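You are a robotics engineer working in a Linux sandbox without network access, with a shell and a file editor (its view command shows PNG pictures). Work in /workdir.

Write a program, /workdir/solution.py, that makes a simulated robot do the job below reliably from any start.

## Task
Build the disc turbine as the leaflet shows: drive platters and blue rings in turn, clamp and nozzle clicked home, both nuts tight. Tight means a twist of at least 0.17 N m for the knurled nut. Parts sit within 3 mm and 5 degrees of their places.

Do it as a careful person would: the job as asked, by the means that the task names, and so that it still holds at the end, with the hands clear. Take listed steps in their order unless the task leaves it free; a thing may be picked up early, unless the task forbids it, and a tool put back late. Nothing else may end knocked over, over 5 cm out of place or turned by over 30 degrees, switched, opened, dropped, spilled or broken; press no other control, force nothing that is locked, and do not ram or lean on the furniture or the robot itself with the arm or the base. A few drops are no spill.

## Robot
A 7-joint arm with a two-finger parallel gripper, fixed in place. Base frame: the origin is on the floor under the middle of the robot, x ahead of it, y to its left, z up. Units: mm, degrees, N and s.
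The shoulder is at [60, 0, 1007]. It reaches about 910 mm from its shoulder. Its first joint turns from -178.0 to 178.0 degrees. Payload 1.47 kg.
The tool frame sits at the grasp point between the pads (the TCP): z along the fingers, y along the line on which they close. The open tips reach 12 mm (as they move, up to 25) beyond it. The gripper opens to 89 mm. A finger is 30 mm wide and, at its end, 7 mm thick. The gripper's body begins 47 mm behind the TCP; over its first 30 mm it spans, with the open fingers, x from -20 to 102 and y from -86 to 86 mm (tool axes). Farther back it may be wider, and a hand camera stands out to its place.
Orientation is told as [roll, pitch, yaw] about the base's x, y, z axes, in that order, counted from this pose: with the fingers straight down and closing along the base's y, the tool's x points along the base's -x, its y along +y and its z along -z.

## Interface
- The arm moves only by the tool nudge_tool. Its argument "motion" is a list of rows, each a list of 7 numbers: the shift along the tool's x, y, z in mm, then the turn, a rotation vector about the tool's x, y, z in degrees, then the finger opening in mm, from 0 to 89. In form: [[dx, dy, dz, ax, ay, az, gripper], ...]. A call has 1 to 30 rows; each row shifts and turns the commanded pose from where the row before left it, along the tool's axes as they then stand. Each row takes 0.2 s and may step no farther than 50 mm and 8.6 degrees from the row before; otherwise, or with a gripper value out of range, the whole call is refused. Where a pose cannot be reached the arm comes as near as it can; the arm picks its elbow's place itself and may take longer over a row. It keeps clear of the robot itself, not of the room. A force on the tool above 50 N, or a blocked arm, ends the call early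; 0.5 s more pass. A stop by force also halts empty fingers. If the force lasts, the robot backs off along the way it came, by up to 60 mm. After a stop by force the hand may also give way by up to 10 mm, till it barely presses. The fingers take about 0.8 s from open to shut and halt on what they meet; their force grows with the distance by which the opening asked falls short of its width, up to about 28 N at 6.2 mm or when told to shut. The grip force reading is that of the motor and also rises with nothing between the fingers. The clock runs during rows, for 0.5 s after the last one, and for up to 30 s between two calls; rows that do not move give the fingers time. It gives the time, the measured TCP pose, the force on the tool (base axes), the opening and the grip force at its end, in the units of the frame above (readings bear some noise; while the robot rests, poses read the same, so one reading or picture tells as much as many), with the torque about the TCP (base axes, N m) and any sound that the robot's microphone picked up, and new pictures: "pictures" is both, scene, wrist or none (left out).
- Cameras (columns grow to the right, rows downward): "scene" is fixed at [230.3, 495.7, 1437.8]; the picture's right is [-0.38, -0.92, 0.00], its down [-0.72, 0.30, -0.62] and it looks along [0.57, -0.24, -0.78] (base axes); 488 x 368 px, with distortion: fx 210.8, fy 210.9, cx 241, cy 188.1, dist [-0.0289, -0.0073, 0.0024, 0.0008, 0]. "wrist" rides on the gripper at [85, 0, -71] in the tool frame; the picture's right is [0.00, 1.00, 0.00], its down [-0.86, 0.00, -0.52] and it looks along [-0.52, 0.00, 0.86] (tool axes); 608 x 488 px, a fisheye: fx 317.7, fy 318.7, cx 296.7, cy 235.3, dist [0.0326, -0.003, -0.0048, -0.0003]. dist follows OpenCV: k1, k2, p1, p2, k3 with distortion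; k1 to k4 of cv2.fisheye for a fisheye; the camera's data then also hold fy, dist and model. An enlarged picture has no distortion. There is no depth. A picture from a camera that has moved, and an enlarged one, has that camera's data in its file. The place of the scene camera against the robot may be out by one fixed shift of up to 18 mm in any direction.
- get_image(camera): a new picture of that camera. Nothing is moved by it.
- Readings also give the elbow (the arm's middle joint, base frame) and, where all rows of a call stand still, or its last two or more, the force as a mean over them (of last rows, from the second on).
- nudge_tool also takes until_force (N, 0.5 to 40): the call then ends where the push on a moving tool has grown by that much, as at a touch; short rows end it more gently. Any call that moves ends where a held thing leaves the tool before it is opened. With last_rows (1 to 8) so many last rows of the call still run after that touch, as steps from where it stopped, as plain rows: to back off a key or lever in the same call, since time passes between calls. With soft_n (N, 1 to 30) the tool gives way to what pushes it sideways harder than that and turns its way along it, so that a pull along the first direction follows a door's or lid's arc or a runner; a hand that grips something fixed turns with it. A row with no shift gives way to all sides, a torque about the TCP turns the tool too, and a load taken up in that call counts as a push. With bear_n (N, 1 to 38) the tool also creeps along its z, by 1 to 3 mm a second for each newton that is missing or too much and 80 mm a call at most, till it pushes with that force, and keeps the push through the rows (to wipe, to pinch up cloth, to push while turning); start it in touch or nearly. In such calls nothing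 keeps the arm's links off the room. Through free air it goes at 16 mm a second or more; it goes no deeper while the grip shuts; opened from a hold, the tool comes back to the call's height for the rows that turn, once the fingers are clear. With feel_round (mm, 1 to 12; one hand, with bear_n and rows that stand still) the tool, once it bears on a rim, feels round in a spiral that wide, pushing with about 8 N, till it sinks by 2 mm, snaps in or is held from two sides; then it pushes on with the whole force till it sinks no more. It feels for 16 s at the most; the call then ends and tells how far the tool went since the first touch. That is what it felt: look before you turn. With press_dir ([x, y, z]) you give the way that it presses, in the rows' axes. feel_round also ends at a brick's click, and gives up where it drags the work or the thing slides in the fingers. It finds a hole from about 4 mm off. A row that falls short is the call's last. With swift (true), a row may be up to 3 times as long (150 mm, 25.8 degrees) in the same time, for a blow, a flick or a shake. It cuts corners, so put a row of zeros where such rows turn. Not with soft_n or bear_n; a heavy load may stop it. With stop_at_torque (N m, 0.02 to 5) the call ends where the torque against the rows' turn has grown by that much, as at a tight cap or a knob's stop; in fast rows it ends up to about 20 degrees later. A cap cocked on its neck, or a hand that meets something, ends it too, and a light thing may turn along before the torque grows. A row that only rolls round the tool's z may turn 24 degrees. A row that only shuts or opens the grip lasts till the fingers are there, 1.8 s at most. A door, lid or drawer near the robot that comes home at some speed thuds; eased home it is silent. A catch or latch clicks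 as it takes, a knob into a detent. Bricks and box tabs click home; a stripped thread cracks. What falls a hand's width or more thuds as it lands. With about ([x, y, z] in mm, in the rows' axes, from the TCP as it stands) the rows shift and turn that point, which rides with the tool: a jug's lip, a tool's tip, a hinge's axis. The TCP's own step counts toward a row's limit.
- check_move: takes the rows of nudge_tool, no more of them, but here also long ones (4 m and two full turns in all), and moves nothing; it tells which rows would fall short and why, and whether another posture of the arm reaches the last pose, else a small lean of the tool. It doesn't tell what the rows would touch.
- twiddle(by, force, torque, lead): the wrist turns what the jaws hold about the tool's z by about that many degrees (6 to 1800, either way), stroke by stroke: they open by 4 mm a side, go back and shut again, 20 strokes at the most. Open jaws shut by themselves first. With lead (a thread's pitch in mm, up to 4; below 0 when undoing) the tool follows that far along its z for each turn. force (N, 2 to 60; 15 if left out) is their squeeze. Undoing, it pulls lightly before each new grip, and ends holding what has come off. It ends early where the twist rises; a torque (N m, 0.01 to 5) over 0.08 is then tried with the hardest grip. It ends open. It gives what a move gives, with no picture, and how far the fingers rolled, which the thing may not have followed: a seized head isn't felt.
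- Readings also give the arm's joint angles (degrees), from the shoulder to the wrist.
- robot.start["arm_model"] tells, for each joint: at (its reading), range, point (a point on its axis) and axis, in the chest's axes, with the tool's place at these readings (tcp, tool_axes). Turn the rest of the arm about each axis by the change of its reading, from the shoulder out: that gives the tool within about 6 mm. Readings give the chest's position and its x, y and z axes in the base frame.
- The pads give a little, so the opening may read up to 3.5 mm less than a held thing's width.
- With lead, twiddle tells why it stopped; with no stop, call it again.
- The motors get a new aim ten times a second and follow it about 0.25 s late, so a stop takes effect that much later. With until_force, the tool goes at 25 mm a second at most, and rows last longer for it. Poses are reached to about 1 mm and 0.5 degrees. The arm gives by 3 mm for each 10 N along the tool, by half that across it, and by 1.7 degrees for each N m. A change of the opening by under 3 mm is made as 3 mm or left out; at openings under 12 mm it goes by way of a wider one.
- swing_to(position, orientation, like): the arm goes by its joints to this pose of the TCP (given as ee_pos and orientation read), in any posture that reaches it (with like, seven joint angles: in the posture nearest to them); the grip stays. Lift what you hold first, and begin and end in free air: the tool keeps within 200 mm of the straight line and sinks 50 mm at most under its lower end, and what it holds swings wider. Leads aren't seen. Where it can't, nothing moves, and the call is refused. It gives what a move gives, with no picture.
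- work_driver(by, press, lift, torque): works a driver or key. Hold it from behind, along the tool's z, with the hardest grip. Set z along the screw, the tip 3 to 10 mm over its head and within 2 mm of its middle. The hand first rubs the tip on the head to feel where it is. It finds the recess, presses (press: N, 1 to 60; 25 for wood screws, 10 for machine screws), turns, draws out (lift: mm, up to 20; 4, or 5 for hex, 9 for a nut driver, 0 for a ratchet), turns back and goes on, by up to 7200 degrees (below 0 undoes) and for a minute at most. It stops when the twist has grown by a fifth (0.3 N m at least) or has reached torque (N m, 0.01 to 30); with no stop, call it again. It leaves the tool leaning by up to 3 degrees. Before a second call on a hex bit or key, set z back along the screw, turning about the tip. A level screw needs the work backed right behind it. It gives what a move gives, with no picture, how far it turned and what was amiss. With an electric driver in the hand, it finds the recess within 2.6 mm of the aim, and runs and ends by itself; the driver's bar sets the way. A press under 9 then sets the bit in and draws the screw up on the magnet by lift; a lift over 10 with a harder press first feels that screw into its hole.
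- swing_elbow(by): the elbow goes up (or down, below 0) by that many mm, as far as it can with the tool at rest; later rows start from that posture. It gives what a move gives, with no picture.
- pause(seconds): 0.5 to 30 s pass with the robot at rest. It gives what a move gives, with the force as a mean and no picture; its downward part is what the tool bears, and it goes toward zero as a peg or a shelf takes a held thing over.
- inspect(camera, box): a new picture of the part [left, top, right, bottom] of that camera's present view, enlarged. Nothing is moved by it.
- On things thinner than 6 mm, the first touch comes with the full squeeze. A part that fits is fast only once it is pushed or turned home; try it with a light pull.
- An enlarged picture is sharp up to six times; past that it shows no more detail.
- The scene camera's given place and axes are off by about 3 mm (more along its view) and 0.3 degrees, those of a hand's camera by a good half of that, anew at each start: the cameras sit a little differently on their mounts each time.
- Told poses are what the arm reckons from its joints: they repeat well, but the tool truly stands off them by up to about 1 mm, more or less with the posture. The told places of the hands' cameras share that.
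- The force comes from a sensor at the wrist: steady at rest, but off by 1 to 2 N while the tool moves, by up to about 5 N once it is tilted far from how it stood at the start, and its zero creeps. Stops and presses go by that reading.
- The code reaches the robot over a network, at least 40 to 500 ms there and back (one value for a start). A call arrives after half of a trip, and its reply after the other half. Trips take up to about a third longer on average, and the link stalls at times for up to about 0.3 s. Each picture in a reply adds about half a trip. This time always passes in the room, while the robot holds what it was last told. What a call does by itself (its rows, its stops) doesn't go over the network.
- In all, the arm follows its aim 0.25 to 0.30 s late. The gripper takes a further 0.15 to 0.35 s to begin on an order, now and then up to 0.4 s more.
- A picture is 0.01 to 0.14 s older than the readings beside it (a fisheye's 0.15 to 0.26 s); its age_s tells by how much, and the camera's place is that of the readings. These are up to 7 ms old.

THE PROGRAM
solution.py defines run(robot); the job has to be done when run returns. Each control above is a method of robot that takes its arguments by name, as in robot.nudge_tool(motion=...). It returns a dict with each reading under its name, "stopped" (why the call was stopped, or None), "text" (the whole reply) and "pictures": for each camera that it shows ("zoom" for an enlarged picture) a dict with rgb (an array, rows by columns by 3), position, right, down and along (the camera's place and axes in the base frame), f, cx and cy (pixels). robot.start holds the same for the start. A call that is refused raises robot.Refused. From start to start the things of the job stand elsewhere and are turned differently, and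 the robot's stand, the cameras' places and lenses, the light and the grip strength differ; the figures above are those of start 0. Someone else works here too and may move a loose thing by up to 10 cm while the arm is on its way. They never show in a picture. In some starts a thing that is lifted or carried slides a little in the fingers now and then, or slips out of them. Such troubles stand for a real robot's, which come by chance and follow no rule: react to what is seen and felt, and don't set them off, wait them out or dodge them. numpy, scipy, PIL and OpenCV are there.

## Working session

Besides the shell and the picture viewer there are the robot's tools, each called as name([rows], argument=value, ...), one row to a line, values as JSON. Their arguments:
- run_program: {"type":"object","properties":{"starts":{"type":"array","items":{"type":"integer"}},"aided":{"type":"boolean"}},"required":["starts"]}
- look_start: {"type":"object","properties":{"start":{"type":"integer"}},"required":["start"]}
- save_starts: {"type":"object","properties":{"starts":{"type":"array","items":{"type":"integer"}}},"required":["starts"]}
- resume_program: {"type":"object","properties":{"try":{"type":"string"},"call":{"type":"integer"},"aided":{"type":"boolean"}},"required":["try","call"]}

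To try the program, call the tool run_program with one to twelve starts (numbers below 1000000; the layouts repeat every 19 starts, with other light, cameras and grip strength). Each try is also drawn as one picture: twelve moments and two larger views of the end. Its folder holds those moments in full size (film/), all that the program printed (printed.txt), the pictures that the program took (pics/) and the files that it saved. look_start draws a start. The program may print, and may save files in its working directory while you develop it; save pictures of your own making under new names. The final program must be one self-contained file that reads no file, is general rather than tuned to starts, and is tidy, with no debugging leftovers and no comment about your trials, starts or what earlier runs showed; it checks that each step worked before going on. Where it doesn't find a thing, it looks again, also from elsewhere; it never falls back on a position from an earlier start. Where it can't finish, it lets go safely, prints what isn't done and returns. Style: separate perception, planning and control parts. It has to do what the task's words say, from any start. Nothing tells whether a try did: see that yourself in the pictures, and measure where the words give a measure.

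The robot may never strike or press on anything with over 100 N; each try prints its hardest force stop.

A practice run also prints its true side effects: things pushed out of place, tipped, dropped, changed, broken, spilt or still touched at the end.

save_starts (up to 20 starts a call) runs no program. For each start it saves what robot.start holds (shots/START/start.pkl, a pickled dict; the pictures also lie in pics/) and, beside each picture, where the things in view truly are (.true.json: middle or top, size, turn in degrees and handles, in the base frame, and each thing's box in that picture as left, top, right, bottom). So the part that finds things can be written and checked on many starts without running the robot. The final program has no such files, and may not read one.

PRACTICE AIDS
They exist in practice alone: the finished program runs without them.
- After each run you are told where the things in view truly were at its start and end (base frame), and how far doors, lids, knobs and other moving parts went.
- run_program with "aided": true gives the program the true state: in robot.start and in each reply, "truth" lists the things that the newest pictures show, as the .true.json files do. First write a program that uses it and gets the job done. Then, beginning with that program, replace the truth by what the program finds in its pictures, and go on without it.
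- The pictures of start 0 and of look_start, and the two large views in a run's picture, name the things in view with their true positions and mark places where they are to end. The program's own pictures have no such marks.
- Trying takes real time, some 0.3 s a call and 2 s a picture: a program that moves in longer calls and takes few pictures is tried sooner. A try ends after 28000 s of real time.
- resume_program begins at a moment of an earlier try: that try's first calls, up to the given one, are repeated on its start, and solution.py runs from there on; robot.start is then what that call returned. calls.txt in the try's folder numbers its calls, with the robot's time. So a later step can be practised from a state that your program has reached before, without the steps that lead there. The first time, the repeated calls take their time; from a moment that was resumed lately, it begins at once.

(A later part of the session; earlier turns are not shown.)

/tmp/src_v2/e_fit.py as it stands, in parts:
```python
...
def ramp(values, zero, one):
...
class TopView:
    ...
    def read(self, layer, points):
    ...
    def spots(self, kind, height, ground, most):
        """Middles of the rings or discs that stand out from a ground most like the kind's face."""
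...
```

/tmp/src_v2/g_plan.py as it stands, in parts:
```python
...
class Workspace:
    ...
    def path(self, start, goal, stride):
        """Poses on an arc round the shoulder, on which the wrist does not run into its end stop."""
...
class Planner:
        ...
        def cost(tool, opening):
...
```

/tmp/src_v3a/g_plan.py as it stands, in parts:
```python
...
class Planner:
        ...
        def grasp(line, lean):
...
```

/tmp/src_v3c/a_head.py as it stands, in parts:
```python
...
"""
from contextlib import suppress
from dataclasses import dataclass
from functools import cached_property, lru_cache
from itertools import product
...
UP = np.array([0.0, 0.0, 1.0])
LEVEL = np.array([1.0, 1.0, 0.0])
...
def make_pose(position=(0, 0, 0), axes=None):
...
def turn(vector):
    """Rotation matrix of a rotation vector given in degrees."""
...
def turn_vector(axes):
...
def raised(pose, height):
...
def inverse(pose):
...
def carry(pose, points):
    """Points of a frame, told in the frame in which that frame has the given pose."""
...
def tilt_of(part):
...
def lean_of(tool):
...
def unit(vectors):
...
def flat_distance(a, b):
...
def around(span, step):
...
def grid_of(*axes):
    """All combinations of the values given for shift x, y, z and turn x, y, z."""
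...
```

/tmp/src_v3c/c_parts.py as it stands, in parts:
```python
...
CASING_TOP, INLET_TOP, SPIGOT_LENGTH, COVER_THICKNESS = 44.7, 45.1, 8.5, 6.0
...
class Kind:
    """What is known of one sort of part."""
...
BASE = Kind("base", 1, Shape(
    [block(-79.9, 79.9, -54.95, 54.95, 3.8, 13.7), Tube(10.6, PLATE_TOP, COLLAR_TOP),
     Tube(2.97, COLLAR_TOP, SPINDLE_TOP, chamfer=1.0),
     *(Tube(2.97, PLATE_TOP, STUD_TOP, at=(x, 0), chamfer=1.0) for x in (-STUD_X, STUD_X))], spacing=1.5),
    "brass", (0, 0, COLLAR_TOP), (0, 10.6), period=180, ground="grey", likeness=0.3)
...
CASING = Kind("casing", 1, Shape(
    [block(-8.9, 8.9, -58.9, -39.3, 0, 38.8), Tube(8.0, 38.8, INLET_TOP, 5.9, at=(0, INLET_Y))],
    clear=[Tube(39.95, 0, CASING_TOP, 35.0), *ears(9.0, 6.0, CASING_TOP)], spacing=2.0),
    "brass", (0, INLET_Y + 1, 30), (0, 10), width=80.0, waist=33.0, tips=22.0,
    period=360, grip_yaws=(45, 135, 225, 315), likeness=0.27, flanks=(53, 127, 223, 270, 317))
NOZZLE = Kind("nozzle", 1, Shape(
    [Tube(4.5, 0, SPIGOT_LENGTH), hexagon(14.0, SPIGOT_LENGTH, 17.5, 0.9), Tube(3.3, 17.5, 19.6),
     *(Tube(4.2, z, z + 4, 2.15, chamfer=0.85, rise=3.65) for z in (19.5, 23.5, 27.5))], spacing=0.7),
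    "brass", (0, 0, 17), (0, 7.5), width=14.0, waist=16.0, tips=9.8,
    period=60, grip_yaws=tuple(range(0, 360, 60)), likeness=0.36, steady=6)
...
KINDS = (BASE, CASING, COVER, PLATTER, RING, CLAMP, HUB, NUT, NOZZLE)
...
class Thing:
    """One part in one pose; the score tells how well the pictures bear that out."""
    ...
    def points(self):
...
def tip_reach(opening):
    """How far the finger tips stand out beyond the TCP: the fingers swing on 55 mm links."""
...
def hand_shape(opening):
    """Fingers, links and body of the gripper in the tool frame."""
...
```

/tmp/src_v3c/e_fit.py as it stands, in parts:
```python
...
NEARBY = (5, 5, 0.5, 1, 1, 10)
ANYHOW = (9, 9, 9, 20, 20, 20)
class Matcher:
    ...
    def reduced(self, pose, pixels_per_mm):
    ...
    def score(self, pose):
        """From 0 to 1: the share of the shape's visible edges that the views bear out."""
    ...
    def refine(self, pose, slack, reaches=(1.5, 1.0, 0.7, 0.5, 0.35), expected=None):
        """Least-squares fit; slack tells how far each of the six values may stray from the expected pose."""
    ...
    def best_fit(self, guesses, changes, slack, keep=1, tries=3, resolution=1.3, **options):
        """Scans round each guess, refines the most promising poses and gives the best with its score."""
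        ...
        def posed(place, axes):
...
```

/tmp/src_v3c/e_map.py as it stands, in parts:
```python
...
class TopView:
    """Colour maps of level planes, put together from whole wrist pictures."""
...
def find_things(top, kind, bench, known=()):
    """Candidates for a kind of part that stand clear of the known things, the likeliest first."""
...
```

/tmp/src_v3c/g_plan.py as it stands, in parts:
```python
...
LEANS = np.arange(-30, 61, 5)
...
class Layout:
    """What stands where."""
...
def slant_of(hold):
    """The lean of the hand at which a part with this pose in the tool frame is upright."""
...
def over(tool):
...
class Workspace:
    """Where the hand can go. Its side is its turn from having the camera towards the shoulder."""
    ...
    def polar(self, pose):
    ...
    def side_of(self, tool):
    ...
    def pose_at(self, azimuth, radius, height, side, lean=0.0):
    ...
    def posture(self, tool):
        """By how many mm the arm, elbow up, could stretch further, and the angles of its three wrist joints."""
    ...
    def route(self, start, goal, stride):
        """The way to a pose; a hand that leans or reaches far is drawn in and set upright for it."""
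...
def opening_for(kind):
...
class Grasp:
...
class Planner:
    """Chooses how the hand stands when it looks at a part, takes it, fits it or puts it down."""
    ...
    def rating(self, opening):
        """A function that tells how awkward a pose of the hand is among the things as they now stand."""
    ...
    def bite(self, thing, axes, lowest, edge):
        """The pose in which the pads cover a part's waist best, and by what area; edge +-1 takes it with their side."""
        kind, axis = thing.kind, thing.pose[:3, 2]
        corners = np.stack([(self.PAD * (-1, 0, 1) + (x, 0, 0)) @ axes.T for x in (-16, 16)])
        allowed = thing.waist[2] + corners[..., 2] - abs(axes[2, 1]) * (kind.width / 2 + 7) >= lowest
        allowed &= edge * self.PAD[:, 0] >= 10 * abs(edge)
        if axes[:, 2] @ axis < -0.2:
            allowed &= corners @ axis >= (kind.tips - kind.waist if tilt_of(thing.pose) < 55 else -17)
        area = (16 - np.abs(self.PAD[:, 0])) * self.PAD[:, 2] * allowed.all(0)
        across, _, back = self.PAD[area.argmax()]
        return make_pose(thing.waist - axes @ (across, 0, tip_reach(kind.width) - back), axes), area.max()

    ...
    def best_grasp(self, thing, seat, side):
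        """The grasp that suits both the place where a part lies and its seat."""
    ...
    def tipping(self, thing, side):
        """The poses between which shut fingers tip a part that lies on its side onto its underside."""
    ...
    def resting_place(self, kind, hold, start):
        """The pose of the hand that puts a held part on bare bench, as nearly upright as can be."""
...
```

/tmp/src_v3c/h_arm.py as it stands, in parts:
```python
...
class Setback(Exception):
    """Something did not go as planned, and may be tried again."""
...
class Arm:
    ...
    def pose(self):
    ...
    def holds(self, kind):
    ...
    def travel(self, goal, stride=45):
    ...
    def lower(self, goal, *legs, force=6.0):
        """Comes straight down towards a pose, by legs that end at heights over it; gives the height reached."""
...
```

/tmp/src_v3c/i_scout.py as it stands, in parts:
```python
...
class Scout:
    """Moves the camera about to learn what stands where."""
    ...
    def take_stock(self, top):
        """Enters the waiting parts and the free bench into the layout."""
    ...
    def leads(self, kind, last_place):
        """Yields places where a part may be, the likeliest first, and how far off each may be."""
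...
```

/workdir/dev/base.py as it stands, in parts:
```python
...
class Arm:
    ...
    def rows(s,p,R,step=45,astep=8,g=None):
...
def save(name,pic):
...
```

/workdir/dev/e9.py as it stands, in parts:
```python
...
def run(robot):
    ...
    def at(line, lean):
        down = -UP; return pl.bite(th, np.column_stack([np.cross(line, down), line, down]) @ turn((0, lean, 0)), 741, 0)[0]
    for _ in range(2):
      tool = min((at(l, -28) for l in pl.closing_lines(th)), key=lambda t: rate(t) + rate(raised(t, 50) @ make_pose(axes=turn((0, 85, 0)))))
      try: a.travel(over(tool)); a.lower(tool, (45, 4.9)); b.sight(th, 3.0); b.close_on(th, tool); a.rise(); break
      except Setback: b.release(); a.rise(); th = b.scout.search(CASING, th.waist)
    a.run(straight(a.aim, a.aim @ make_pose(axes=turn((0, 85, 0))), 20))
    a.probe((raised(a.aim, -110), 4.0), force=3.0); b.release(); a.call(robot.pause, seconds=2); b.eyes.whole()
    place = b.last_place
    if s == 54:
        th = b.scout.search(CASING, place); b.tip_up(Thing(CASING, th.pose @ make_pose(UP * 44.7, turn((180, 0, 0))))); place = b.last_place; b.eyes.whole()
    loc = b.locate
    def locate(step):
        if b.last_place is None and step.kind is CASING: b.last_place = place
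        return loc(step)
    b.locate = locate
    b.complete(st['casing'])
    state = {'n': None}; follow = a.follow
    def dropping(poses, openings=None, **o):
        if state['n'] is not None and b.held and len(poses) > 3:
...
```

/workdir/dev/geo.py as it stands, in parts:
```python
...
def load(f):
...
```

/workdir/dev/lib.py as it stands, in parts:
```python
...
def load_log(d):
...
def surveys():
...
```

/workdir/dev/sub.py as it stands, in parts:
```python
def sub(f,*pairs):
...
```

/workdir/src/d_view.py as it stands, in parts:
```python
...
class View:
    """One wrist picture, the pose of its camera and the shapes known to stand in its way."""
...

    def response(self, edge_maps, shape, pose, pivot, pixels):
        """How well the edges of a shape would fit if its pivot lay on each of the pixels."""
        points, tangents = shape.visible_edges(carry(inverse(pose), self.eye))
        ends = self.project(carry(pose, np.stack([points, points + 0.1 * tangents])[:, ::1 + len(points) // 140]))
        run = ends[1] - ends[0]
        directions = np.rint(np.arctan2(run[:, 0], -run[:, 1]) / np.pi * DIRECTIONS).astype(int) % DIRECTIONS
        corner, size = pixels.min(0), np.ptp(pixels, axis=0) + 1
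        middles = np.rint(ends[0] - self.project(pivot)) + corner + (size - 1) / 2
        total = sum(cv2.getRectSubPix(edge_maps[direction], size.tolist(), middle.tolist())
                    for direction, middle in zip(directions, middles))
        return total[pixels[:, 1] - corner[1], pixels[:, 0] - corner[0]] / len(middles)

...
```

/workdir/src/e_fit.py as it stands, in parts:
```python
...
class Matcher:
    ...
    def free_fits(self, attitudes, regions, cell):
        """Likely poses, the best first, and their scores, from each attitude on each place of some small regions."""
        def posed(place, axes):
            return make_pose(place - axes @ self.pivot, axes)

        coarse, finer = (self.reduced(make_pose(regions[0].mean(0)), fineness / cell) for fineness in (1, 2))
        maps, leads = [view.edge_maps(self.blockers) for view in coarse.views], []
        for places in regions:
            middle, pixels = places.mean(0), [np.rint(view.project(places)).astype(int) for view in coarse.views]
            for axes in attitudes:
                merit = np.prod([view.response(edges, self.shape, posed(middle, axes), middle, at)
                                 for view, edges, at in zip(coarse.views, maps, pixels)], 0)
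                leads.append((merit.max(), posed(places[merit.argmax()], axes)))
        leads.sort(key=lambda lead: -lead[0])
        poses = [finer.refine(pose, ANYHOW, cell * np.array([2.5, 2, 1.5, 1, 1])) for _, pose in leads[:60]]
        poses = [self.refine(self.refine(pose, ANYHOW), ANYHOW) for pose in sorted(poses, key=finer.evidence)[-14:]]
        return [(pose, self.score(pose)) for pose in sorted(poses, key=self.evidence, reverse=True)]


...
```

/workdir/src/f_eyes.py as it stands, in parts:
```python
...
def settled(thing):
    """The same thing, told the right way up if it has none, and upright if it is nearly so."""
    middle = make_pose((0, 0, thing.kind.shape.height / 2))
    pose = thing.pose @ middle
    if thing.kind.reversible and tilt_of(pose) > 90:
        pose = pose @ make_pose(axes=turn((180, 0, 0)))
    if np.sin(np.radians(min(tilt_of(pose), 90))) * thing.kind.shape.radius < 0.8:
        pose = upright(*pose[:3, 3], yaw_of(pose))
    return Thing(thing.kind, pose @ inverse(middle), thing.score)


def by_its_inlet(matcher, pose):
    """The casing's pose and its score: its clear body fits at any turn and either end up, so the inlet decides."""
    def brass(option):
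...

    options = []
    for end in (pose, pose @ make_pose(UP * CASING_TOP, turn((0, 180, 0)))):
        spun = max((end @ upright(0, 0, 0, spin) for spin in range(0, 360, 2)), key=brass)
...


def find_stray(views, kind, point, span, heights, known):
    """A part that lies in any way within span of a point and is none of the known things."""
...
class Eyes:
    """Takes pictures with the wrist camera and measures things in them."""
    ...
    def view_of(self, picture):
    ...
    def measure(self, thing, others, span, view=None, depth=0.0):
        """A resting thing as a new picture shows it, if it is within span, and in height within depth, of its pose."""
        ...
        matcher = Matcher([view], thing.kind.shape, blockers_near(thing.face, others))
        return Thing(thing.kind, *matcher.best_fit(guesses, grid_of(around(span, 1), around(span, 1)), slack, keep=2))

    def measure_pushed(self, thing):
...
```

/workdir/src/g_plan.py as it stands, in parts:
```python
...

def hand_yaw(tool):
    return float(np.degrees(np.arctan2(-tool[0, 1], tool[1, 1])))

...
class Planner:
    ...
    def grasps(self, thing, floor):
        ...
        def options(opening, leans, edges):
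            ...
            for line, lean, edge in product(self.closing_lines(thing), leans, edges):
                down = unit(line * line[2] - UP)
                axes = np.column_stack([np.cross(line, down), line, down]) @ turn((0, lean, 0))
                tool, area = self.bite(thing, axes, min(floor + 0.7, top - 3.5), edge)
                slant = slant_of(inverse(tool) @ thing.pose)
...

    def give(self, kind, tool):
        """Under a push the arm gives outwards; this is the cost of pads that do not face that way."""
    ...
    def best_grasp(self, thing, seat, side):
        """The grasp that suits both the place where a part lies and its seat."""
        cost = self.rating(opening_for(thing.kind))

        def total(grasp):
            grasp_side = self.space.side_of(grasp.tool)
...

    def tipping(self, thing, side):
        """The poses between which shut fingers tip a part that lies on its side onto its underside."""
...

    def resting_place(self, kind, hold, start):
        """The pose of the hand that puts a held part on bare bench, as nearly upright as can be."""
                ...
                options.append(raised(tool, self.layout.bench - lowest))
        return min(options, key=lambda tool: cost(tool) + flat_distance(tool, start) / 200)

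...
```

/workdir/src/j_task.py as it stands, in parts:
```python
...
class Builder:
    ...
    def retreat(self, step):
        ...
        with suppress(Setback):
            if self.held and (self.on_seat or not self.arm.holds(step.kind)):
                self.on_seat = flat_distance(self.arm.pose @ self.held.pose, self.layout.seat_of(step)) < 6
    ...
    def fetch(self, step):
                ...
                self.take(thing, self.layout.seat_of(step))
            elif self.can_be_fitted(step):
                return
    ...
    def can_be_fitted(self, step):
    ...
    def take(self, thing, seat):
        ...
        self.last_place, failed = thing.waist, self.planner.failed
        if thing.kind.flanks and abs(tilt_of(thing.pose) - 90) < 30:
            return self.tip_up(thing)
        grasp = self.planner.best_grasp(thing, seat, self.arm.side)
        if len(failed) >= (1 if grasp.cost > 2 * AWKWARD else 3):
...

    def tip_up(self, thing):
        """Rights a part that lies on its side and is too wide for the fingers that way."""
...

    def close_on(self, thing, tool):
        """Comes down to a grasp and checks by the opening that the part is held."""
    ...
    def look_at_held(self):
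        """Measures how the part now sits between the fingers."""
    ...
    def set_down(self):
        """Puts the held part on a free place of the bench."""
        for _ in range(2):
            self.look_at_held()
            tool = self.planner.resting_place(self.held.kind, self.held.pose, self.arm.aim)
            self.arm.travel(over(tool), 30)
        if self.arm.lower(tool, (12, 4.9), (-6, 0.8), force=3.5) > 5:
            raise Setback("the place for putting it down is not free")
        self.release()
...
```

```bash
cd /workdir && cp -r src /tmp/src_v3d && python3 - <<'E'
exec(open('dev/sub.py').read())
sub('a_head.py',("from contextlib import suppress\nfrom dataclasses import dataclass\n","from collections import Counter\nfrom contextlib import suppress\nfrom dataclasses import dataclass, replace\n"))
sub('c_parts.py',("NOZZLE = Kind(",'TOPPLED_CASING = replace(CASING, width=CASING_TOP, waist=CASING_TOP / 2, likeness=0.2)  # gripped by its end faces\nNOZZLE = Kind('))
sub('d_view.py',('''    def response(self, edge_maps, shape, pose, pivot, pixels):
        """How well the edges of a shape would fit if its pivot lay on each of the pixels."""''','''    def response(self, edge_maps, shape, pose, pivot, columns, rows):
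        """How well the edges of a shape would fit if its pivot lay on each of some pixels."""'''),
("        corner, size = pixels.min(0), np.ptp(pixels, axis=0) + 1\n","        corner, size = (columns.min(), rows.min()), np.array([np.ptp(columns), np.ptp(rows)]) + 1\n"),
("total[pixels[:, 1] - corner[1], pixels[:, 0] - corner[0]]","total[rows - corner[1], columns - corner[0]]"))
sub('e_fit.py',("posed(middle, axes), middle, at)","posed(middle, axes), middle, *at.T)"),
("                leads.append((merit.max(), posed(places[merit.argmax()], axes)))\n","        return [(pose, self.score(pose))",'''                leads.append((merit.max(), places[merit.argmax()], axes))
        poses, taken = [], Counter()
        for _, place, axes in sorted(leads, key=lambda lead: -lead[0]):  # the best of all, then the best elsewhere
            spot = tuple(place // (10 * cell))
            taken[spot] += 1
            if len(poses) < (110 if taken[spot] <= 3 else 60):
                poses.append(finer.refine(posed(place, axes), ANYHOW, cell * np.array([2.5, 2, 1.5, 1, 1])))
        poses = [self.refine(self.refine(pose, ANYHOW), ANYHOW) for pose in sorted(poses, key=finer.evidence)[-14:]]
'''))
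sub('f_eyes.py',("        return Thing(thing.kind, *matcher.best_fit(guesses, grid_of(around(span, 1), around(span, 1)), slack, keep=2))",
'''        return Thing(thing.kind, *matcher.best_fit(guesses, grid_of(around(span, 1), around(span, 1)), slack,
                                                   keep=2, tries=14 if slack is NEARBY else 3))'''))
sub('g_plan.py',
("def hand_yaw(tool):",'''def closing_along(line):
    """The axes of the most upright hand whose fingers close along a line."""
    down = unit(line * line[2] - UP)
    return np.column_stack([np.cross(line, down), line, down])


def hand_yaw(tool):'''),
('''                down = unit(line * line[2] - UP)
                axes = np.column_stack([np.cross(line, down), line, down]) @ turn((0, lean, 0))
''','''                axes = closing_along(line) @ turn((0, lean, 0))
'''),
('''    def give(self, kind, tool):''','''    def grasp_by_ends(self, thing):
        """The grasp on the top of a toppled casing's end faces; across, its ears make it too wide."""
        opening, height = opening_for(thing.kind), CASING.width / 2 - 14 + tip_reach(thing.kind.width)
        tools = [make_pose(thing.waist, closing_along(way * thing.pose[:3, 2])) @ make_pose((0, 0, -height))
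                 for way in (-1, 1)]
        return min((Grasp(tool, opening, self.rating(opening)(tool)) for tool in tools), key=lambda grasp: grasp.cost)

    def give(self, kind, tool):'''),
('''        """The grasp that suits both the place where a part lies and its seat."""
''','''        """The grasp that suits both the place where a part lies and its seat."""
        if thing.kind is TOPPLED_CASING:
            return self.grasp_by_ends(thing)
'''),
("    def tipping(self","    def resting_place",""),
('''        options = []
        for spot in spots[np.argsort(-merit)[:30:3]]:''',"        return min(options, key=lambda tool: cost(tool) + flat_distance(tool, start) / 200)",
'''        lean = (-55 * hold[1, 2], 0, 0) if kind is TOPPLED_CASING else (0, np.clip(slant_of(hold), *LEANS[[0, -1]]), 0)
        outline = np.vstack([carry(hold, kind.shape.points), [(x, 0, tip_reach(kind.width)) for x in (-15, 15)]])
        options = []
        for spot, side in product(spots[np.argsort(-merit)[:30:3]], range(30, 331, 15)):
            axes = self.space.pose_at(*self.space.polar(make_pose(spot)), 0, side)[:3, :3] @ turn(lean)
            height = self.layout.bench - (outline @ axes[2]).min()
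            options.append(make_pose((spot - axes @ hold[:3, 3]) * LEVEL + UP * height, axes))
'''))
sub('j_task.py',
("not self.arm.holds(step.kind)):","not self.arm.holds(self.held.kind)):"),
("            elif self.can_be_fitted(step):","            elif self.held.kind is step.kind and self.can_be_fitted(step):"),
('''        if thing.kind.flanks and abs(tilt_of(thing.pose) - 90) < 30:
            return self.tip_up(thing)
''','''        if thing.kind is CASING and abs(tilt_of(thing.pose) - 90) < 30:
            thing = Thing(TOPPLED_CASING, thing.pose)
'''),
("    def tip_up(self","    def close_on",""),
('''        for _ in range(2):
            self.look_at_held()
            tool = self.planner.resting_place''','''            raise Setback("the place for putting''','''        lift = max(self.held.points[:, 2].max() - 55, 0)  # a part that hangs far below the fingers is carried higher
        self.arm.travel(raised(over(self.arm.aim), lift), 20)
        for _ in range(2):
            self.look_at_held()
            tool = self.planner.resting_place(self.held.kind, self.held.pose, self.arm.aim)
            self.arm.travel(raised(over(tool), lift), 30)
        if self.arm.lower(tool, (12, 4.9), (-6, 0.8), force=3.5) > 5 + lift / 4:
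'''))
E
awk 'length>120' src/*; cat dev/tcases.py | head -30; cat dev/tgrasp.py | head -30; (python3 dev/tstray.py 023_start53:1,2 > /tmp/o1.txt &  python3 dev/tstray.py 023_start56 >/tmp/o2.txt; wait; cat /tmp/o1.txt /tmp/o2.txt)
```

```text
# tcases.py kind[,kind] [patch.py] [part/n]: replays every recorded stray search whose part truly lay within the span
exec(open('/workdir/dev/lib.py').read())
if len(sys.argv)>2 and sys.argv[2]!='-': exec(open(sys.argv[2]).read())
K={k.name:k for k in KINDS}; ok=0; tot=0; cases=[]
for f in sorted(glob.glob('/workdir/runs/*/strays.pkl')):
    d=f.split('/')[-2]; seen=set()
    for n,s in enumerate(pickle.load(open(f,'rb'))):
        if s['kind'] not in sys.argv[1].split(',') or 'heights' not in s: continue
        k=K[s['kind']]; known=[Thing(K[a],b,c) for a,b,c in s['known']]
        tr={(*t['centre'],t.get('tilt')) for t in s['truth'] if t['name'].endswith(k.name) and np.abs(np.array(t['centre'][:2])-s['point'][:2]).max()<s['span'] and not any(q.kind is k and np.linalg.norm(carry(q.pose,(0,0,k.shape.height/2))-t['centre'])<2.5 for q in known)}
        if len(tr)!=1: continue
        tr=tr.pop()
        if (tr,s['span']) in seen: continue
        seen.add((tr,s['span'])); cases.append((d,n,s,k,known,tr))
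if len(sys.argv)>3: a,b=map(int,sys.argv[3].split('/')); cases=cases[a::b]
for d,n,s,k,known,tr in cases:
    t0=time.time()
    V=[View(cv2.imdecode(rgb,1),f,c,None,cam,[(hand_shape(89),tool)]) for rgb,f,c,cam,tool in s['views']]
    r=find_stray(V,k,s['point'],s['span'],s['heights'],known)
    mid=carry(r.pose,(0,0,k.shape.height/2)); tt=tr[3] or 0
    dt=abs(tilt_of(r.pose)-tt); dt=min(dt,abs(180-tt-tilt_of(r.pose))) if k.reversible else dt
    good=r.seen and np.linalg.norm(mid-tr[:3])<(3 if k is not CASING else 12) and dt<6; ok+=good; tot+=1
    print('ok ' if good else 'BAD',d,n,k.name,f'{r.score:.2f}',[round(Matcher([v],k.shape,blockers_near(s['point'],known)).score(r.pose)/k.likeness,2) for v in V],mid.round(),round(tilt_of(r.pose)),tuple(int(v or 0) for v in tr),f'{time.time()-t0:.0f}s',flush=True)
print(ok,'of',tot)
exec(open('/workdir/dev/lib.py').read())
K={k.name:k for k in KINDS}; s0=pickle.load(open('shots/1/start.pkl','rb')); SV=dict(surveys())
for a in sys.argv[1:]:
    d,_,ns=a.partition(':'); S=pickle.load(open(f'/workdir/runs/{d}/strays.pkl','rb'))
    top=TopView([view_of(p) for p in SV[d]]); L=Layout(); W=Workspace(s0); pl=Planner(W,L); sc=Scout(None,None,pl)
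    L.base=find_things(top,BASE,740)[0]; sc.take_stock(top)
    for n in map(int,ns.split(',')):
        s=S[n]; k=K[s['kind']]
        V=[View(cv2.imdecode(rgb,1),f,c,None,cam,[(hand_shape(89),tool)]) for rgb,f,c,cam,tool in s['views']]
        known=[Thing(K[a],b,c) for a,b,c in s['known']]; c=f'/tmp/stray_{d}_{n}.npy'
        if not os.path.exists(c): np.save(c,find_stray(V,k,s['point'],s['span'],s['heights'],known).pose)
        th=Thing(k,np.load(c)); L.base=known[0]; L.loose=known[1:]; pl.failed=[]
        for i in range(2):
            t0=time.time(); g=pl.grasps(th,L.floor_under(th))[0]; pl.failed.append(g.tool)
            print(d,k.name,th.waist.round(),f'cost {g.cost:.0f} rating {pl.rating(g.opening)(g.tool):.0f} open {g.opening} lean {lean_of(g.tool):.0f} side {W.side_of(g.tool):.0f} line',g.tool[:3,1],'waist',carry(inverse(g.tool),th.waist)-(0,0,tip_reach(k.width)),f'{time.time()-t0:.0f}s',flush=True)
        t0=time.time(); t,w=pl.dragging(th); print('   drag',t[:3,3],W.side_of(t),w,pl.rating(0)(t),f'{time.time()-t0:.0f}s')
023_start53 1 casing [ 463. -184.  786.] 0.27 [ 459.3 -167.6  787.7] 90 truth {(468.0, -165.0, 780.0, 90)} 57s
023_start53 2 casing [ 498. -170.  745.] 0.00 [ 498.  -170.   767.8] 0 truth {(468.0, -165.0, 780.0, 90)} 108s
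023_start56 0 casing [634. 130. 773.] 0.40 [581.9 100.2 762.9] 0 truth {(574.0, 94.0, 762.0, 0)} 59s
023_start56 1 casing [584. 110. 792.] 0.30 [585.8 117.2 786.7] 90 truth {(579.0, 119.0, 780.0, 90)} 62s
023_start56 2 casing [599. 178. 787.] 0.28 [596.2 165.4 787. ] 90 truth {(590.0, 167.0, 780.0, 90)} 61s
023_start56 3 casing [608. 227. 787.] 0.39 [614.  217.3 768.6] 6 truth {(608.0, 210.0, 768.0, 6)} 67s
023_start56 4 nozzle [444. 298. 861.] 0.49 [468.9 298.  747.1] 90 truth {(469.0, 298.0, 747.0, 90)} 35s
023_start56 5 nozzle [501. 193. 766.] 0.50 [485.6 205.9 747. ] 90 truth {(485.0, 205.0, 747.0, 90)} 33s
023_start56 6 nozzle [485. 206. 747.] 0.44 [485.5 206.  746.9] 90 truth {(485.0, 205.0, 747.0, 90)} 32s
023_start56 7 nozzle [465. 218. 747.] 0.52 [462.3 222.3 747.2] 90 truth {(462.0, 222.0, 747.0, 90)} 31s
023_start56 8 nozzle [462. 222. 747.] 0.51 [462.5 222.4 747. ] 90 truth {(462.0, 222.0, 747.0, 90)} 30s
023_start56 9 nozzle [463. 223. 747.] 0.49 [470.9 221.2 747.1] 90 truth {(471.0, 221.0, 747.0, 90)} 29s
023_start56 10 nozzle [448. 228. 747.] 0.50 [462.4 224.8 747.1] 90 truth {(462.0, 224.0, 747.0, 90)} 29s
023_start56 11 nozzle [462. 225. 747.] 0.49 [462.5 224.9 747.4] 90 truth {(462.0, 224.0, 747.0, 90)} 27s
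023_start56 12 cover [762. 286. 842.] 0.70 [759.8 287.5 750.8] 0 truth {(760.0, 287.0, 751.0, 0)} 29s
```

```bash
cd /workdir && python3 - <<'E'
exec(open('dev/sub.py').read())
sub('c_parts.py',("likeness=0.2)  # gripped by its end faces","likeness=0.24)  # gripped by its end faces"))
sub('e_fit.py',("(110 if taken[spot] <= 3 else 60)","(150 if taken[spot] <= 3 else 60)"))
sub('f_eyes.py',('''told the right way up if it has none, and upright if it is nearly so."""
''','''told the right way up if it has none, and upright if it is nearly so."""
    if thing.kind is CASING and abs(tilt_of(thing.pose) - 90) < 30:
        return Thing(TOPPLED_CASING, thing.pose, thing.score)
'''))
sub('j_task.py',('''        if thing.kind is CASING and abs(tilt_of(thing.pose) - 90) < 30:
            thing = Thing(TOPPLED_CASING, thing.pose)
''',''))
E
python3 dev/tstray.py 023_start53:2 > /tmp/o1.txt &
cat > /tmp/t2.py <<'E'
exec(open('/workdir/dev/lib.py').read())
import re
K={k.name:k for k in KINDS}; d='023_start56'
txt=open(f'/workdir/runs/{d}/printed.txt').read()
m=re.findall(r'mount \[(.*?)\] \[(.*?)\]',txt)[-1]; err=make_pose(np.array(m[0].split(),float),turn(np.array(m[1].split(),float)))
L=load_log(d); S=pickle.load(open(f'/workdir/runs/{d}/strays.pkl','rb'))
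for n in range(4,12):
    s=S[n]; V=[View(cv2.imdecode(rgb,1),f,c,None,cam,[(hand_shape(89),tool)]) for rgb,f,c,cam,tool in s['views']]
    known=[Thing(K[a],b,c) for a,b,c in s['known']]; c=f'/tmp/stray_{d}_{n}.npy'
    if not os.path.exists(c): np.save(c,find_stray(V,NOZZLE,s['point'],s['span'],s['heights'],known).pose)
    th=Thing(NOZZLE,np.load(c))
    calls=[i for i in range(s['call']+1,s['call']+8) if L[i][0]=='inspect'][:2]
    for i,span in zip(calls,(9,3)):
        th=Eyes.measure(None,th,known,span,view_of(L[i][2]['pictures']['zoom'],err).reduced(th.waist,6))
        print(n,i,round(th.score,2),th.waist,th.pose[2,:3])
E
python3 /tmp/t2.py; python3 dev/tgrasp.py 023_start56:4,5,7,9; wait; cat /tmp/o1.txt; W=210 dev/log.sh 023_start56 nozzle "== cover" | grep -vE "inspect|truth" | cut -c1-200 | sed -n 18,60p
```

```text
4 117 0.63 [469.17 298.32 746.86] [0. 1. 0.]
4 120 0.66 [469.74 298.35 746.79] [0.   1.   0.02]
5 140 0.56 [485.22 206.19 746.76] [-0.  1. -0.]
5 143 0.57 [485.33 205.83 746.59] [-0.  1. -0.]
6 155 0.13 [475.68 212.21 746.85] [-0.5   0.87 -0.01]
7 160 0.57 [462.09 222.42 746.91] [-0.  1. -0.]
7 163 0.56 [462.28 222.31 746.74] [-0.  1.  0.]
8 171 0.65 [462.43 222.52 746.82] [-0.    1.    0.01]
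8 174 0.67 [462.19 222.6  746.54] [-0.    1.    0.01]
9 191 0.5 [462.26 224.89 746.95] [0. 1. 0.]
10 196 0.54 [462.22 224.88 746.81] [-0.    1.   -0.01]
10 199 0.55 [462.41 224.73 746.73] [-0.  1.  0.]
11 207 0.65 [462.21 224.9  746.9 ] [0.   1.   0.02]
11 210 0.67 [462.02 225.25 746.94] [0.   1.   0.01]
023_start56 nozzle [469. 298. 747.] cost 88 rating 9 open 20.0 lean 10 side 201 line [ 0.26 -0.97  0.  ] waist [10.   -0.   -5.25] 1s
023_start56 nozzle [469. 298. 747.] cost 113 rating 9 open 26.0 lean 18 side 201 line [ 0.25 -0.93 -0.26] waist [ 9.   0.  -1.5] 1s
   drag [470.28 293.76 778.74] 75.0 [-10.35 -38.64   0.  ] 0.045947016510073976 2s
023_start56 nozzle [485. 206. 747.] cost 48 rating 31 open 26.0 lean 60 side 246 line [-0.62 -0.77  0.13] waist [-13.    -0.    -2.75] 1s
023_start56 nozzle [485. 206. 747.] cost 77 rating 7 open 26.0 lean 15 side 65 line [0.62 0.78 0.  ] waist [ 0. -0. -2.] 1s
   drag [481.5  207.37 778.59] 60.0 [-34.64  20.     0.  ] 2.8649163135286634e-05 2s
023_start56 nozzle [462. 222. 747.] cost 59 rating 41 open 26.0 lean 60 side 249 line [-0.61 -0.78  0.13] waist [-13.    -0.    -2.75] 1s
023_start56 nozzle [462. 222. 747.] cost 74 rating 9 open 26.0 lean 20 side 68 line [0.62 0.79 0.  ] waist [ 1.    0.   -1.25] 1s
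   drag [464.84 225.94 778.79] 60.0 [20.   34.64  0.  ] 2.8649163135286634e-05 2s
023_start56 nozzle [471. 221. 747.] cost 59 rating 43 open 26.0 lean 60 side 238 line [-0.47 -0.88  0.13] waist [-13.    -0.    -2.75] 1s
023_start56 nozzle [471. 221. 747.] cost 76 rating 11 open 26.0 lean 20 side 57 line [0.47 0.88 0.  ] waist [ 1.    0.   -1.25] 1s
   drag [466.64 221.9  778.68] 60.0 [-38.64  10.35   0.  ] 2.8649163135286634e-05 2s
023_start53 2 casing [ 498. -170.  745.] 0.00 [ 498.  -170.   767.8] 0 truth {(468.0, -165.0, 780.0, 90)} 105s
#109 {5} p=[444.2,298.3,880.0] o=[-0.1,0.0,87.2] F=[0.0,-0.4,-0.1] T=[0.07,-0.01,-0.01] w=26.1 
#110 {5} p=[444.2,298.3,880.0] o=[-0.1,0.0,87.2] F=[0.0,-0.4,-0.2] T=[0.07,-0.01,-0.01] w=26.1 
#111 {6} p=[439.4,294.0,900.0] o=[-0.2,0.0,102.8] F=[0.4,-0.4,-0.3] T=[0.07,0.06,-0.01] w=88.5 
#113 {30} p=[438.9,294.1,900.3] o=[0.2,0.0,-29.8] F=[0.1,-0.6,-0.1] T=[0.1,0.01,-0.01] w=88.5 
#114 {3} p=[438.9,294.0,900.3] o=[0.2,0.0,-27.4] F=[-0.2,-0.4,-0.2] T=[0.06,-0.02,-0.02] w=88.5 
 stray nozzle near [444. 298. 861.] score 0.49 mid [468.9 297.97 747.15] tilt 90 156s
 grasps 760 cost 88.1 lean 10 side 201 1.1s
#116 {23} p=[463.2,296.7,879.7] o=[0.0,-10.2,-164.9] F=[-0.1,-0.3,-0.1] T=[0.04,-0.01,-0.03] w=20.3 
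 fit nozzle score 0.63 at [453.72 294.17 746.79] yaw 105.0 tilt 89.7 change [ 0.03 0.28 -0.29 0.18 -0.48 -0.02]
 grasps 760 cost 88.0 lean 10 side 201 2.4s
#118 {5} p=[463.1,296.7,879.7] o=[0.0,-10.2,-164.8] F=[-0.2,-0.5,0.0] T=[0.07,-0.03,-0.03] w=20.3 
#119 {22,uf: 6.0} p=[462.6,296.8,788.8] o=[0.0,-10.2,-164.8] F=[-0.1,-0.4,0.0] T=[0.06,-0.03,-0.01] w=20.3 
 lower [-0.4 0.1 20.5]
 fit nozzle score 0.66 at [454.29 294.2 746.51] yaw 105.1 tilt 89.0 change [ 0.56 0.04 -0.07 0.19 -0.71 0.02]
#121 {8,uf: 6.0} p=[462.5,296.9,767.9] o=[-0.2,-9.5,-164.8] F=[0.0,-0.3,0.0] T=[0.05,-0.01,-0.01] w=20.3 
 lower [-0.8 0.3 -0.3]
#122 {1} p=[462.9,296.7,768.3] o=[0.0,-9.3,-164.9] F=[-0.3,-0.7,0.5] T=[0.06,-0.06,-0.01] w=16.0 
#123 {11} p=[462.6,296.0,880.3] o=[0.0,-9.2,-164.9] F=[-0.3,-0.3,0.0] T=[0.04,-0.06,-0.02] w=16.0 
 fit nozzle score 0.63 at [453.01 293.58 857.69] yaw 105.1 tilt 90.2 change [-0.78 -0.16 1.19 0. -1.28 -0.03]
#125 {30} p=[519.0,180.0,880.2] o=[0.3,60.2,-38.2] F=[0.6,1.0,-0.2] T=[-0.09,0.04,0.14] w=16.0 
#126 {1} p=[518.9,180.0,880.2] o=[0.2,60.1,-38.3] F=[0.6,1.1,-0.1] T=[-0.09,0.04,0.14] w=16.0 
 fit nozzle score 0.70 at [505.34 190.71 864.88] yaw -128.5 tilt 19.2 change [ 1.42 0.1 -1.61 0.03 1.71 0.09]
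#128 {5} p=[518.9,180.0,880.2] o=[0.2,60.1,-38.3] F=[0.6,1.0,-0.1] T=[-0.09,0.04,0.14] w=16.0 
#129 {30,uf: 3.5} p=[518.8,179.8,772.3] o=[0.2,60.1,-38.3] F=[0.3,0.7,-0.1] T=[-0.06,0.01,0.07] w=16.0 
#130 {15,uf: 3.5} p=[518.7,179.4,766.0] o=[0.2,60.1,-38.3] F=[0.1,1.2,0.7] T=[-0.13,0.01,0.13] w=16.0 stopped in row 11: FORCE
 lower [-0.2 -1.1 0.5]
#131 {1} p=[518.6,179.4,766.0] o=[0.2,60.1,-38.3] F=[0.2,1.1,0.1] T=[-0.12,0.01,0.13] w=25.7 
#132 {6} p=[553.0,153.4,791.1] o=[0.2,60.1,-38.3] F=[0.4,0.8,0.0] T=[-0.06,0.05,0.1] w=25.7 
#133 {8} p=[552.8,153.1,879.6] o=[0.2,60.1,-38.3] F=[0.1,0.9,0.0] T=[-0.07,0.01,0.08] w=25.7 
#134 {16} p=[499.3,193.0,899.8] o=[0.1,-0.2,-41.1] F=[-0.3,-0.5,0.0] T=[0.08,-0.04,-0.01] w=88.9 
#136 {30} p=[499.5,193.3,899.3] o=[0.2,0.0,91.2] F=[-0.2,-0.4,0.0] T=[0.06,-0.03,-0.01] w=88.9 
#137 {3} p=[499.5,193.1,899.4] o=[0.3,0.0,88.9] F=[-0.2,-0.2,0.2] T=[0.03,-0.03,-0.01] w=88.9 
 stray nozzle near [501. 193. 766.] score 0.50 mid [485.62 205.93 747. ] tilt 90 180s
 grasps 760 cost 48.1 lean 60 side 246 3.0s
#139 {21} p=[477.0,216.7,880.1] o=[15.0,59.2,154.4] F=[-0.9,-1.9,0.4] T=[0.19,-0.03,0.26] w=25.7 
 fit nozzle score 0.56 at [497.75 196.24 746.83] yaw -128.5 tilt 90.2 change [-0.19 0.12 -0.23 0.13 -0.13 0.08]
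 grasps 760 cost 48.5 lean 60 side 246 3.9s
#141 {5} p=[477.0,216.7,880.1] o=[15.0,59.1,154.4] F=[-0.8,-2.0,0.4] T=[0.19,-0.03,0.25] w=25.7 
#142 {22,uf: 6.0} p=[476.9,215.8,789.2] o=[15.0,59.1,154.4] F=[-0.9,-1.9,0.6] T=[0.21,-0.02,0.25] w=25.7 
 lower [ 0. -0.8 20.1]
 fit nozzle score 0.33 at [498.55 196.78 746.99] yaw -128.4 tilt 90.3 change [ 0.8 0.54 0.12 7.32 -5.97 0.06]
nozzle: it is no longer where it was seen
#144 {8} p=[476.6,215.5,880.3] o=[15.0,59.1,154.4] F=[-0.8,-1.9,0.5] T=[0.2,-0.01,0.23] w=25.7 
```

```bash
cd /workdir && python3 - <<'E'
exec(open('dev/sub.py').read())
sub('e_fit.py',("(150 if taken[spot] <= 3 else 60)","(110 if taken[spot] <= 3 else 60)"))
sub('g_plan.py',("* self.PAD[:, 2] * allowed.all(0)","* self.PAD[:, 2] * ramp(self.PAD[:, 2], 0, 3) * allowed.all(0)"))
s=open('dev/e9.py').read(); i=s.index("    if s == 54:"); j=s.index("    loc = b.locate"); open('dev/e9.py','w').write(s[:i]+s[j:])
E
grep -n -A3 "def ramp" src/*; python3 dev/tgrasp.py 023_start56:4,5,7,9 | grep -v drag; dev/mk.sh dev dev/e9.py; for i in 1 2; do S9=54 python3 dev/smoke.py 016_start47 $i 2>&1 | grep -E "^[a-z]+( [0-9])?: |Error|Traceback|real|stray" | cut -c1-150 | tail -8 & done; wait
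```

```text
src/e_map.py:12:def ramp(values, zero, one):
src/e_map.py-13-    return np.clip((values - zero) / (one - zero), 0, 1)
src/e_map.py-14-
src/e_map.py-15-
023_start56 nozzle [469. 298. 747.] cost 88 rating 11 open 26.0 lean 12 side 201 line [ 0.26 -0.96 -0.13] waist [ 6.    0.   -2.75] 1s
023_start56 nozzle [469. 298. 747.] cost 123 rating 9 open 20.0 lean 10 side 201 line [ 0.26 -0.97  0.  ] waist [10.   -0.   -5.25] 1s
023_start56 nozzle [485. 206. 747.] cost 49 rating 31 open 26.0 lean 60 side 246 line [-0.62 -0.77  0.13] waist [-13.    -0.    -2.75] 1s
023_start56 nozzle [485. 206. 747.] cost 78 rating 3 open 26.0 lean 10 side 65 line [0.62 0.78 0.  ] waist [ 1.   -0.   -3.75] 1s
023_start56 nozzle [462. 222. 747.] cost 59 rating 41 open 26.0 lean 60 side 249 line [-0.61 -0.78  0.13] waist [-13.    -0.    -2.75] 1s
023_start56 nozzle [462. 222. 747.] cost 76 rating 5 open 26.0 lean 15 side 68 line [0.62 0.79 0.  ] waist [ 0.  0. -2.] 1s
023_start56 nozzle [471. 221. 747.] cost 59 rating 43 open 26.0 lean 60 side 238 line [-0.47 -0.88  0.13] waist [-13.    -0.    -2.75] 1s
023_start56 nozzle [471. 221. 747.] cost 77 rating 8 open 26.0 lean 15 side 57 line [0.47 0.88 0.  ] waist [ 0.   -0.   -2.25] 1s
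2182 solution.py
   stray casing near [505.  73. 768.] score 0.80 mid [517.96  66.28 792.27] tilt 40 7s
drop: at [437. 443. 861.]
nozzle: dropped for the test
   stray nozzle near [437. 443. 842.] score 0.80 mid [436.63 442.82 790.75] tilt 0 0s
drop: at [704. 286. 874.]
cover: dropped for the test
   stray cover near [703. 286. 857.] score 0.80 mid [698.7  283.21 784.53] tilt 30 0s
                                                                                                                                                      
nozzle: dropped for the test
   stray nozzle near [437. 443. 842.] score 0.80 mid [436.7  458.54 775.  ] tilt 90 0s
drag: [432. 456. 807.] [-39. -10.   0.]
   stray nozzle near [414. 453. 775.] score 0.80 mid [413.52 452.58 790.75] tilt 0 0s
drop: at [703. 286. 873.]
cover: dropped for the test
   stray cover near [703. 286. 857.] score 0.80 mid [703.4 286.  786. ] tilt 0 0s
                                                                                                                                                      
```

```bash
cd /workdir && cat > /tmp/t3.py <<'E'
exec(open('/workdir/dev/lib.py').read())
K={k.name:k for k in KINDS}; s0=pickle.load(open('shots/1/start.pkl','rb')); SV=dict(surveys())
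for a in sys.argv[1:]:
    d,_,n=a.partition(':'); n=int(n); S=pickle.load(open(f'/workdir/runs/{d}/strays.pkl','rb'))
    top=TopView([view_of(p) for p in SV[d]]); L=Layout(); W=Workspace(s0); pl=Planner(W,L); sc=Scout(None,None,pl)
    L.base=find_things(top,BASE,740)[0]; sc.take_stock(top)
    s=S[n]; V=[View(cv2.imdecode(rgb,1),f,c,None,cam,[(hand_shape(89),tool)]) for rgb,f,c,cam,tool in s['views']]
    known=[Thing(K[a],b,c) for a,b,c in s['known']]; c=f'/tmp/stray_{d}_{n}.npy'
    if not os.path.exists(c): np.save(c,find_stray(V,CASING,s['point'],s['span'],s['heights'],known).pose)
    th=settled(Thing(CASING,np.load(c))); L.base=known[0]; L.loose=known[1:]
    g=pl.best_grasp(th,None,90); hold=inverse(g.tool)@th.pose
    print(a,th.kind is TOPPLED_CASING,th.waist,g.tool[:3,3],g.cost,W.side_of(g.tool),lean_of(g.tool),'hang',Thing(CASING,hold).points[:,2].max())
    t=pl.resting_place(th.kind,hold,g.tool); print('  rest',t[:3,3],W.side_of(t),lean_of(t),'tilt',tilt_of(t@hold),pl.rating(g.opening)(t),np.round(W.posture(t)),Thing(th.kind,t@hold).waist)
    R=W.route(raised(over(g.tool),50),raised(over(t),50),30); print('  route',len(R),min(Thing(CASING,p@hold).points[:,2].min() for p in R),np.abs(R[-1]-raised(over(t),50)).max(), max(np.linalg.norm(turn_vector(a[:3,:3].T@b[:3,:3])) for a,b in zip(R,R[1:])))
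E
python3 /tmp/t3.py 023_start56:1 023_start53:0 & python3 /tmp/t3.py 023_start54:0 023_start55:0; wait
```

```text
023_start54:0 True [568.36   6.25 779.3 ] [568.33   6.19 828.95] 1.9711843414706807 202.24035351592215 0.0708523705948864 hang 89.59642541112744
  rest [468.94 366.37 809.7 ] 32.51823748529967 55.000000000080355 tilt 35.000000000163546 13.776945397127506 [  26.  -35.  105. -128.] [475.54 326.23 781.22]
  route 38 837.6990239962043 5.684341886080802e-14 7.85714285714288
023_start55:0 True [ 664.38 -104.5   786.36] [ 664.38 -104.48  836.02] 2.1860689995283358 163.3825213001328 0.016963620711339097 hang 97.08547353439872
  rest [616.95  -6.33 813.56] 222.97338511645125 55.00000000008032 tilt 35.00000000016361 14.72312571124185 [237.  95.  45. -51.] [645.01  23.12 785.08]
  route 18 830.7664270589034 2.220446049250313e-16 7.857142857142872
023_start56:1 True [585.85 117.41 786.69] [585.85 117.42 836.34] 1.845790581865784 204.95999396496796 0.01167267600469782 hang 96.7568837875692
  rest [491.23 192.93 813.51] 327.0729806739806 55.000000000080256 tilt 35.000000000163645 13.751996805725133 [ 96.  32.  95. 119.] [457.11 215.06 785.03]
  route 25 831.0827355165006 2.220446049250313e-16 7.89985744590478
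023_start53:0 True [ 452.54 -122.38  785.89] [ 452.57 -122.53  835.55] 1.7997109097589903 153.00822309674743 0.17534238911682792 hang 96.55247288278447
  rest [585.65 -85.36 813.69] 32.59637598285994 55.00000000008037 tilt 35.00000000016356 13.766827229027115 [  41.  -34.  103. -125.] [ 558.53 -115.67  785.21]
  route 28 831.0029640370519 1.1102230246251565e-16 7.857142857142887
```

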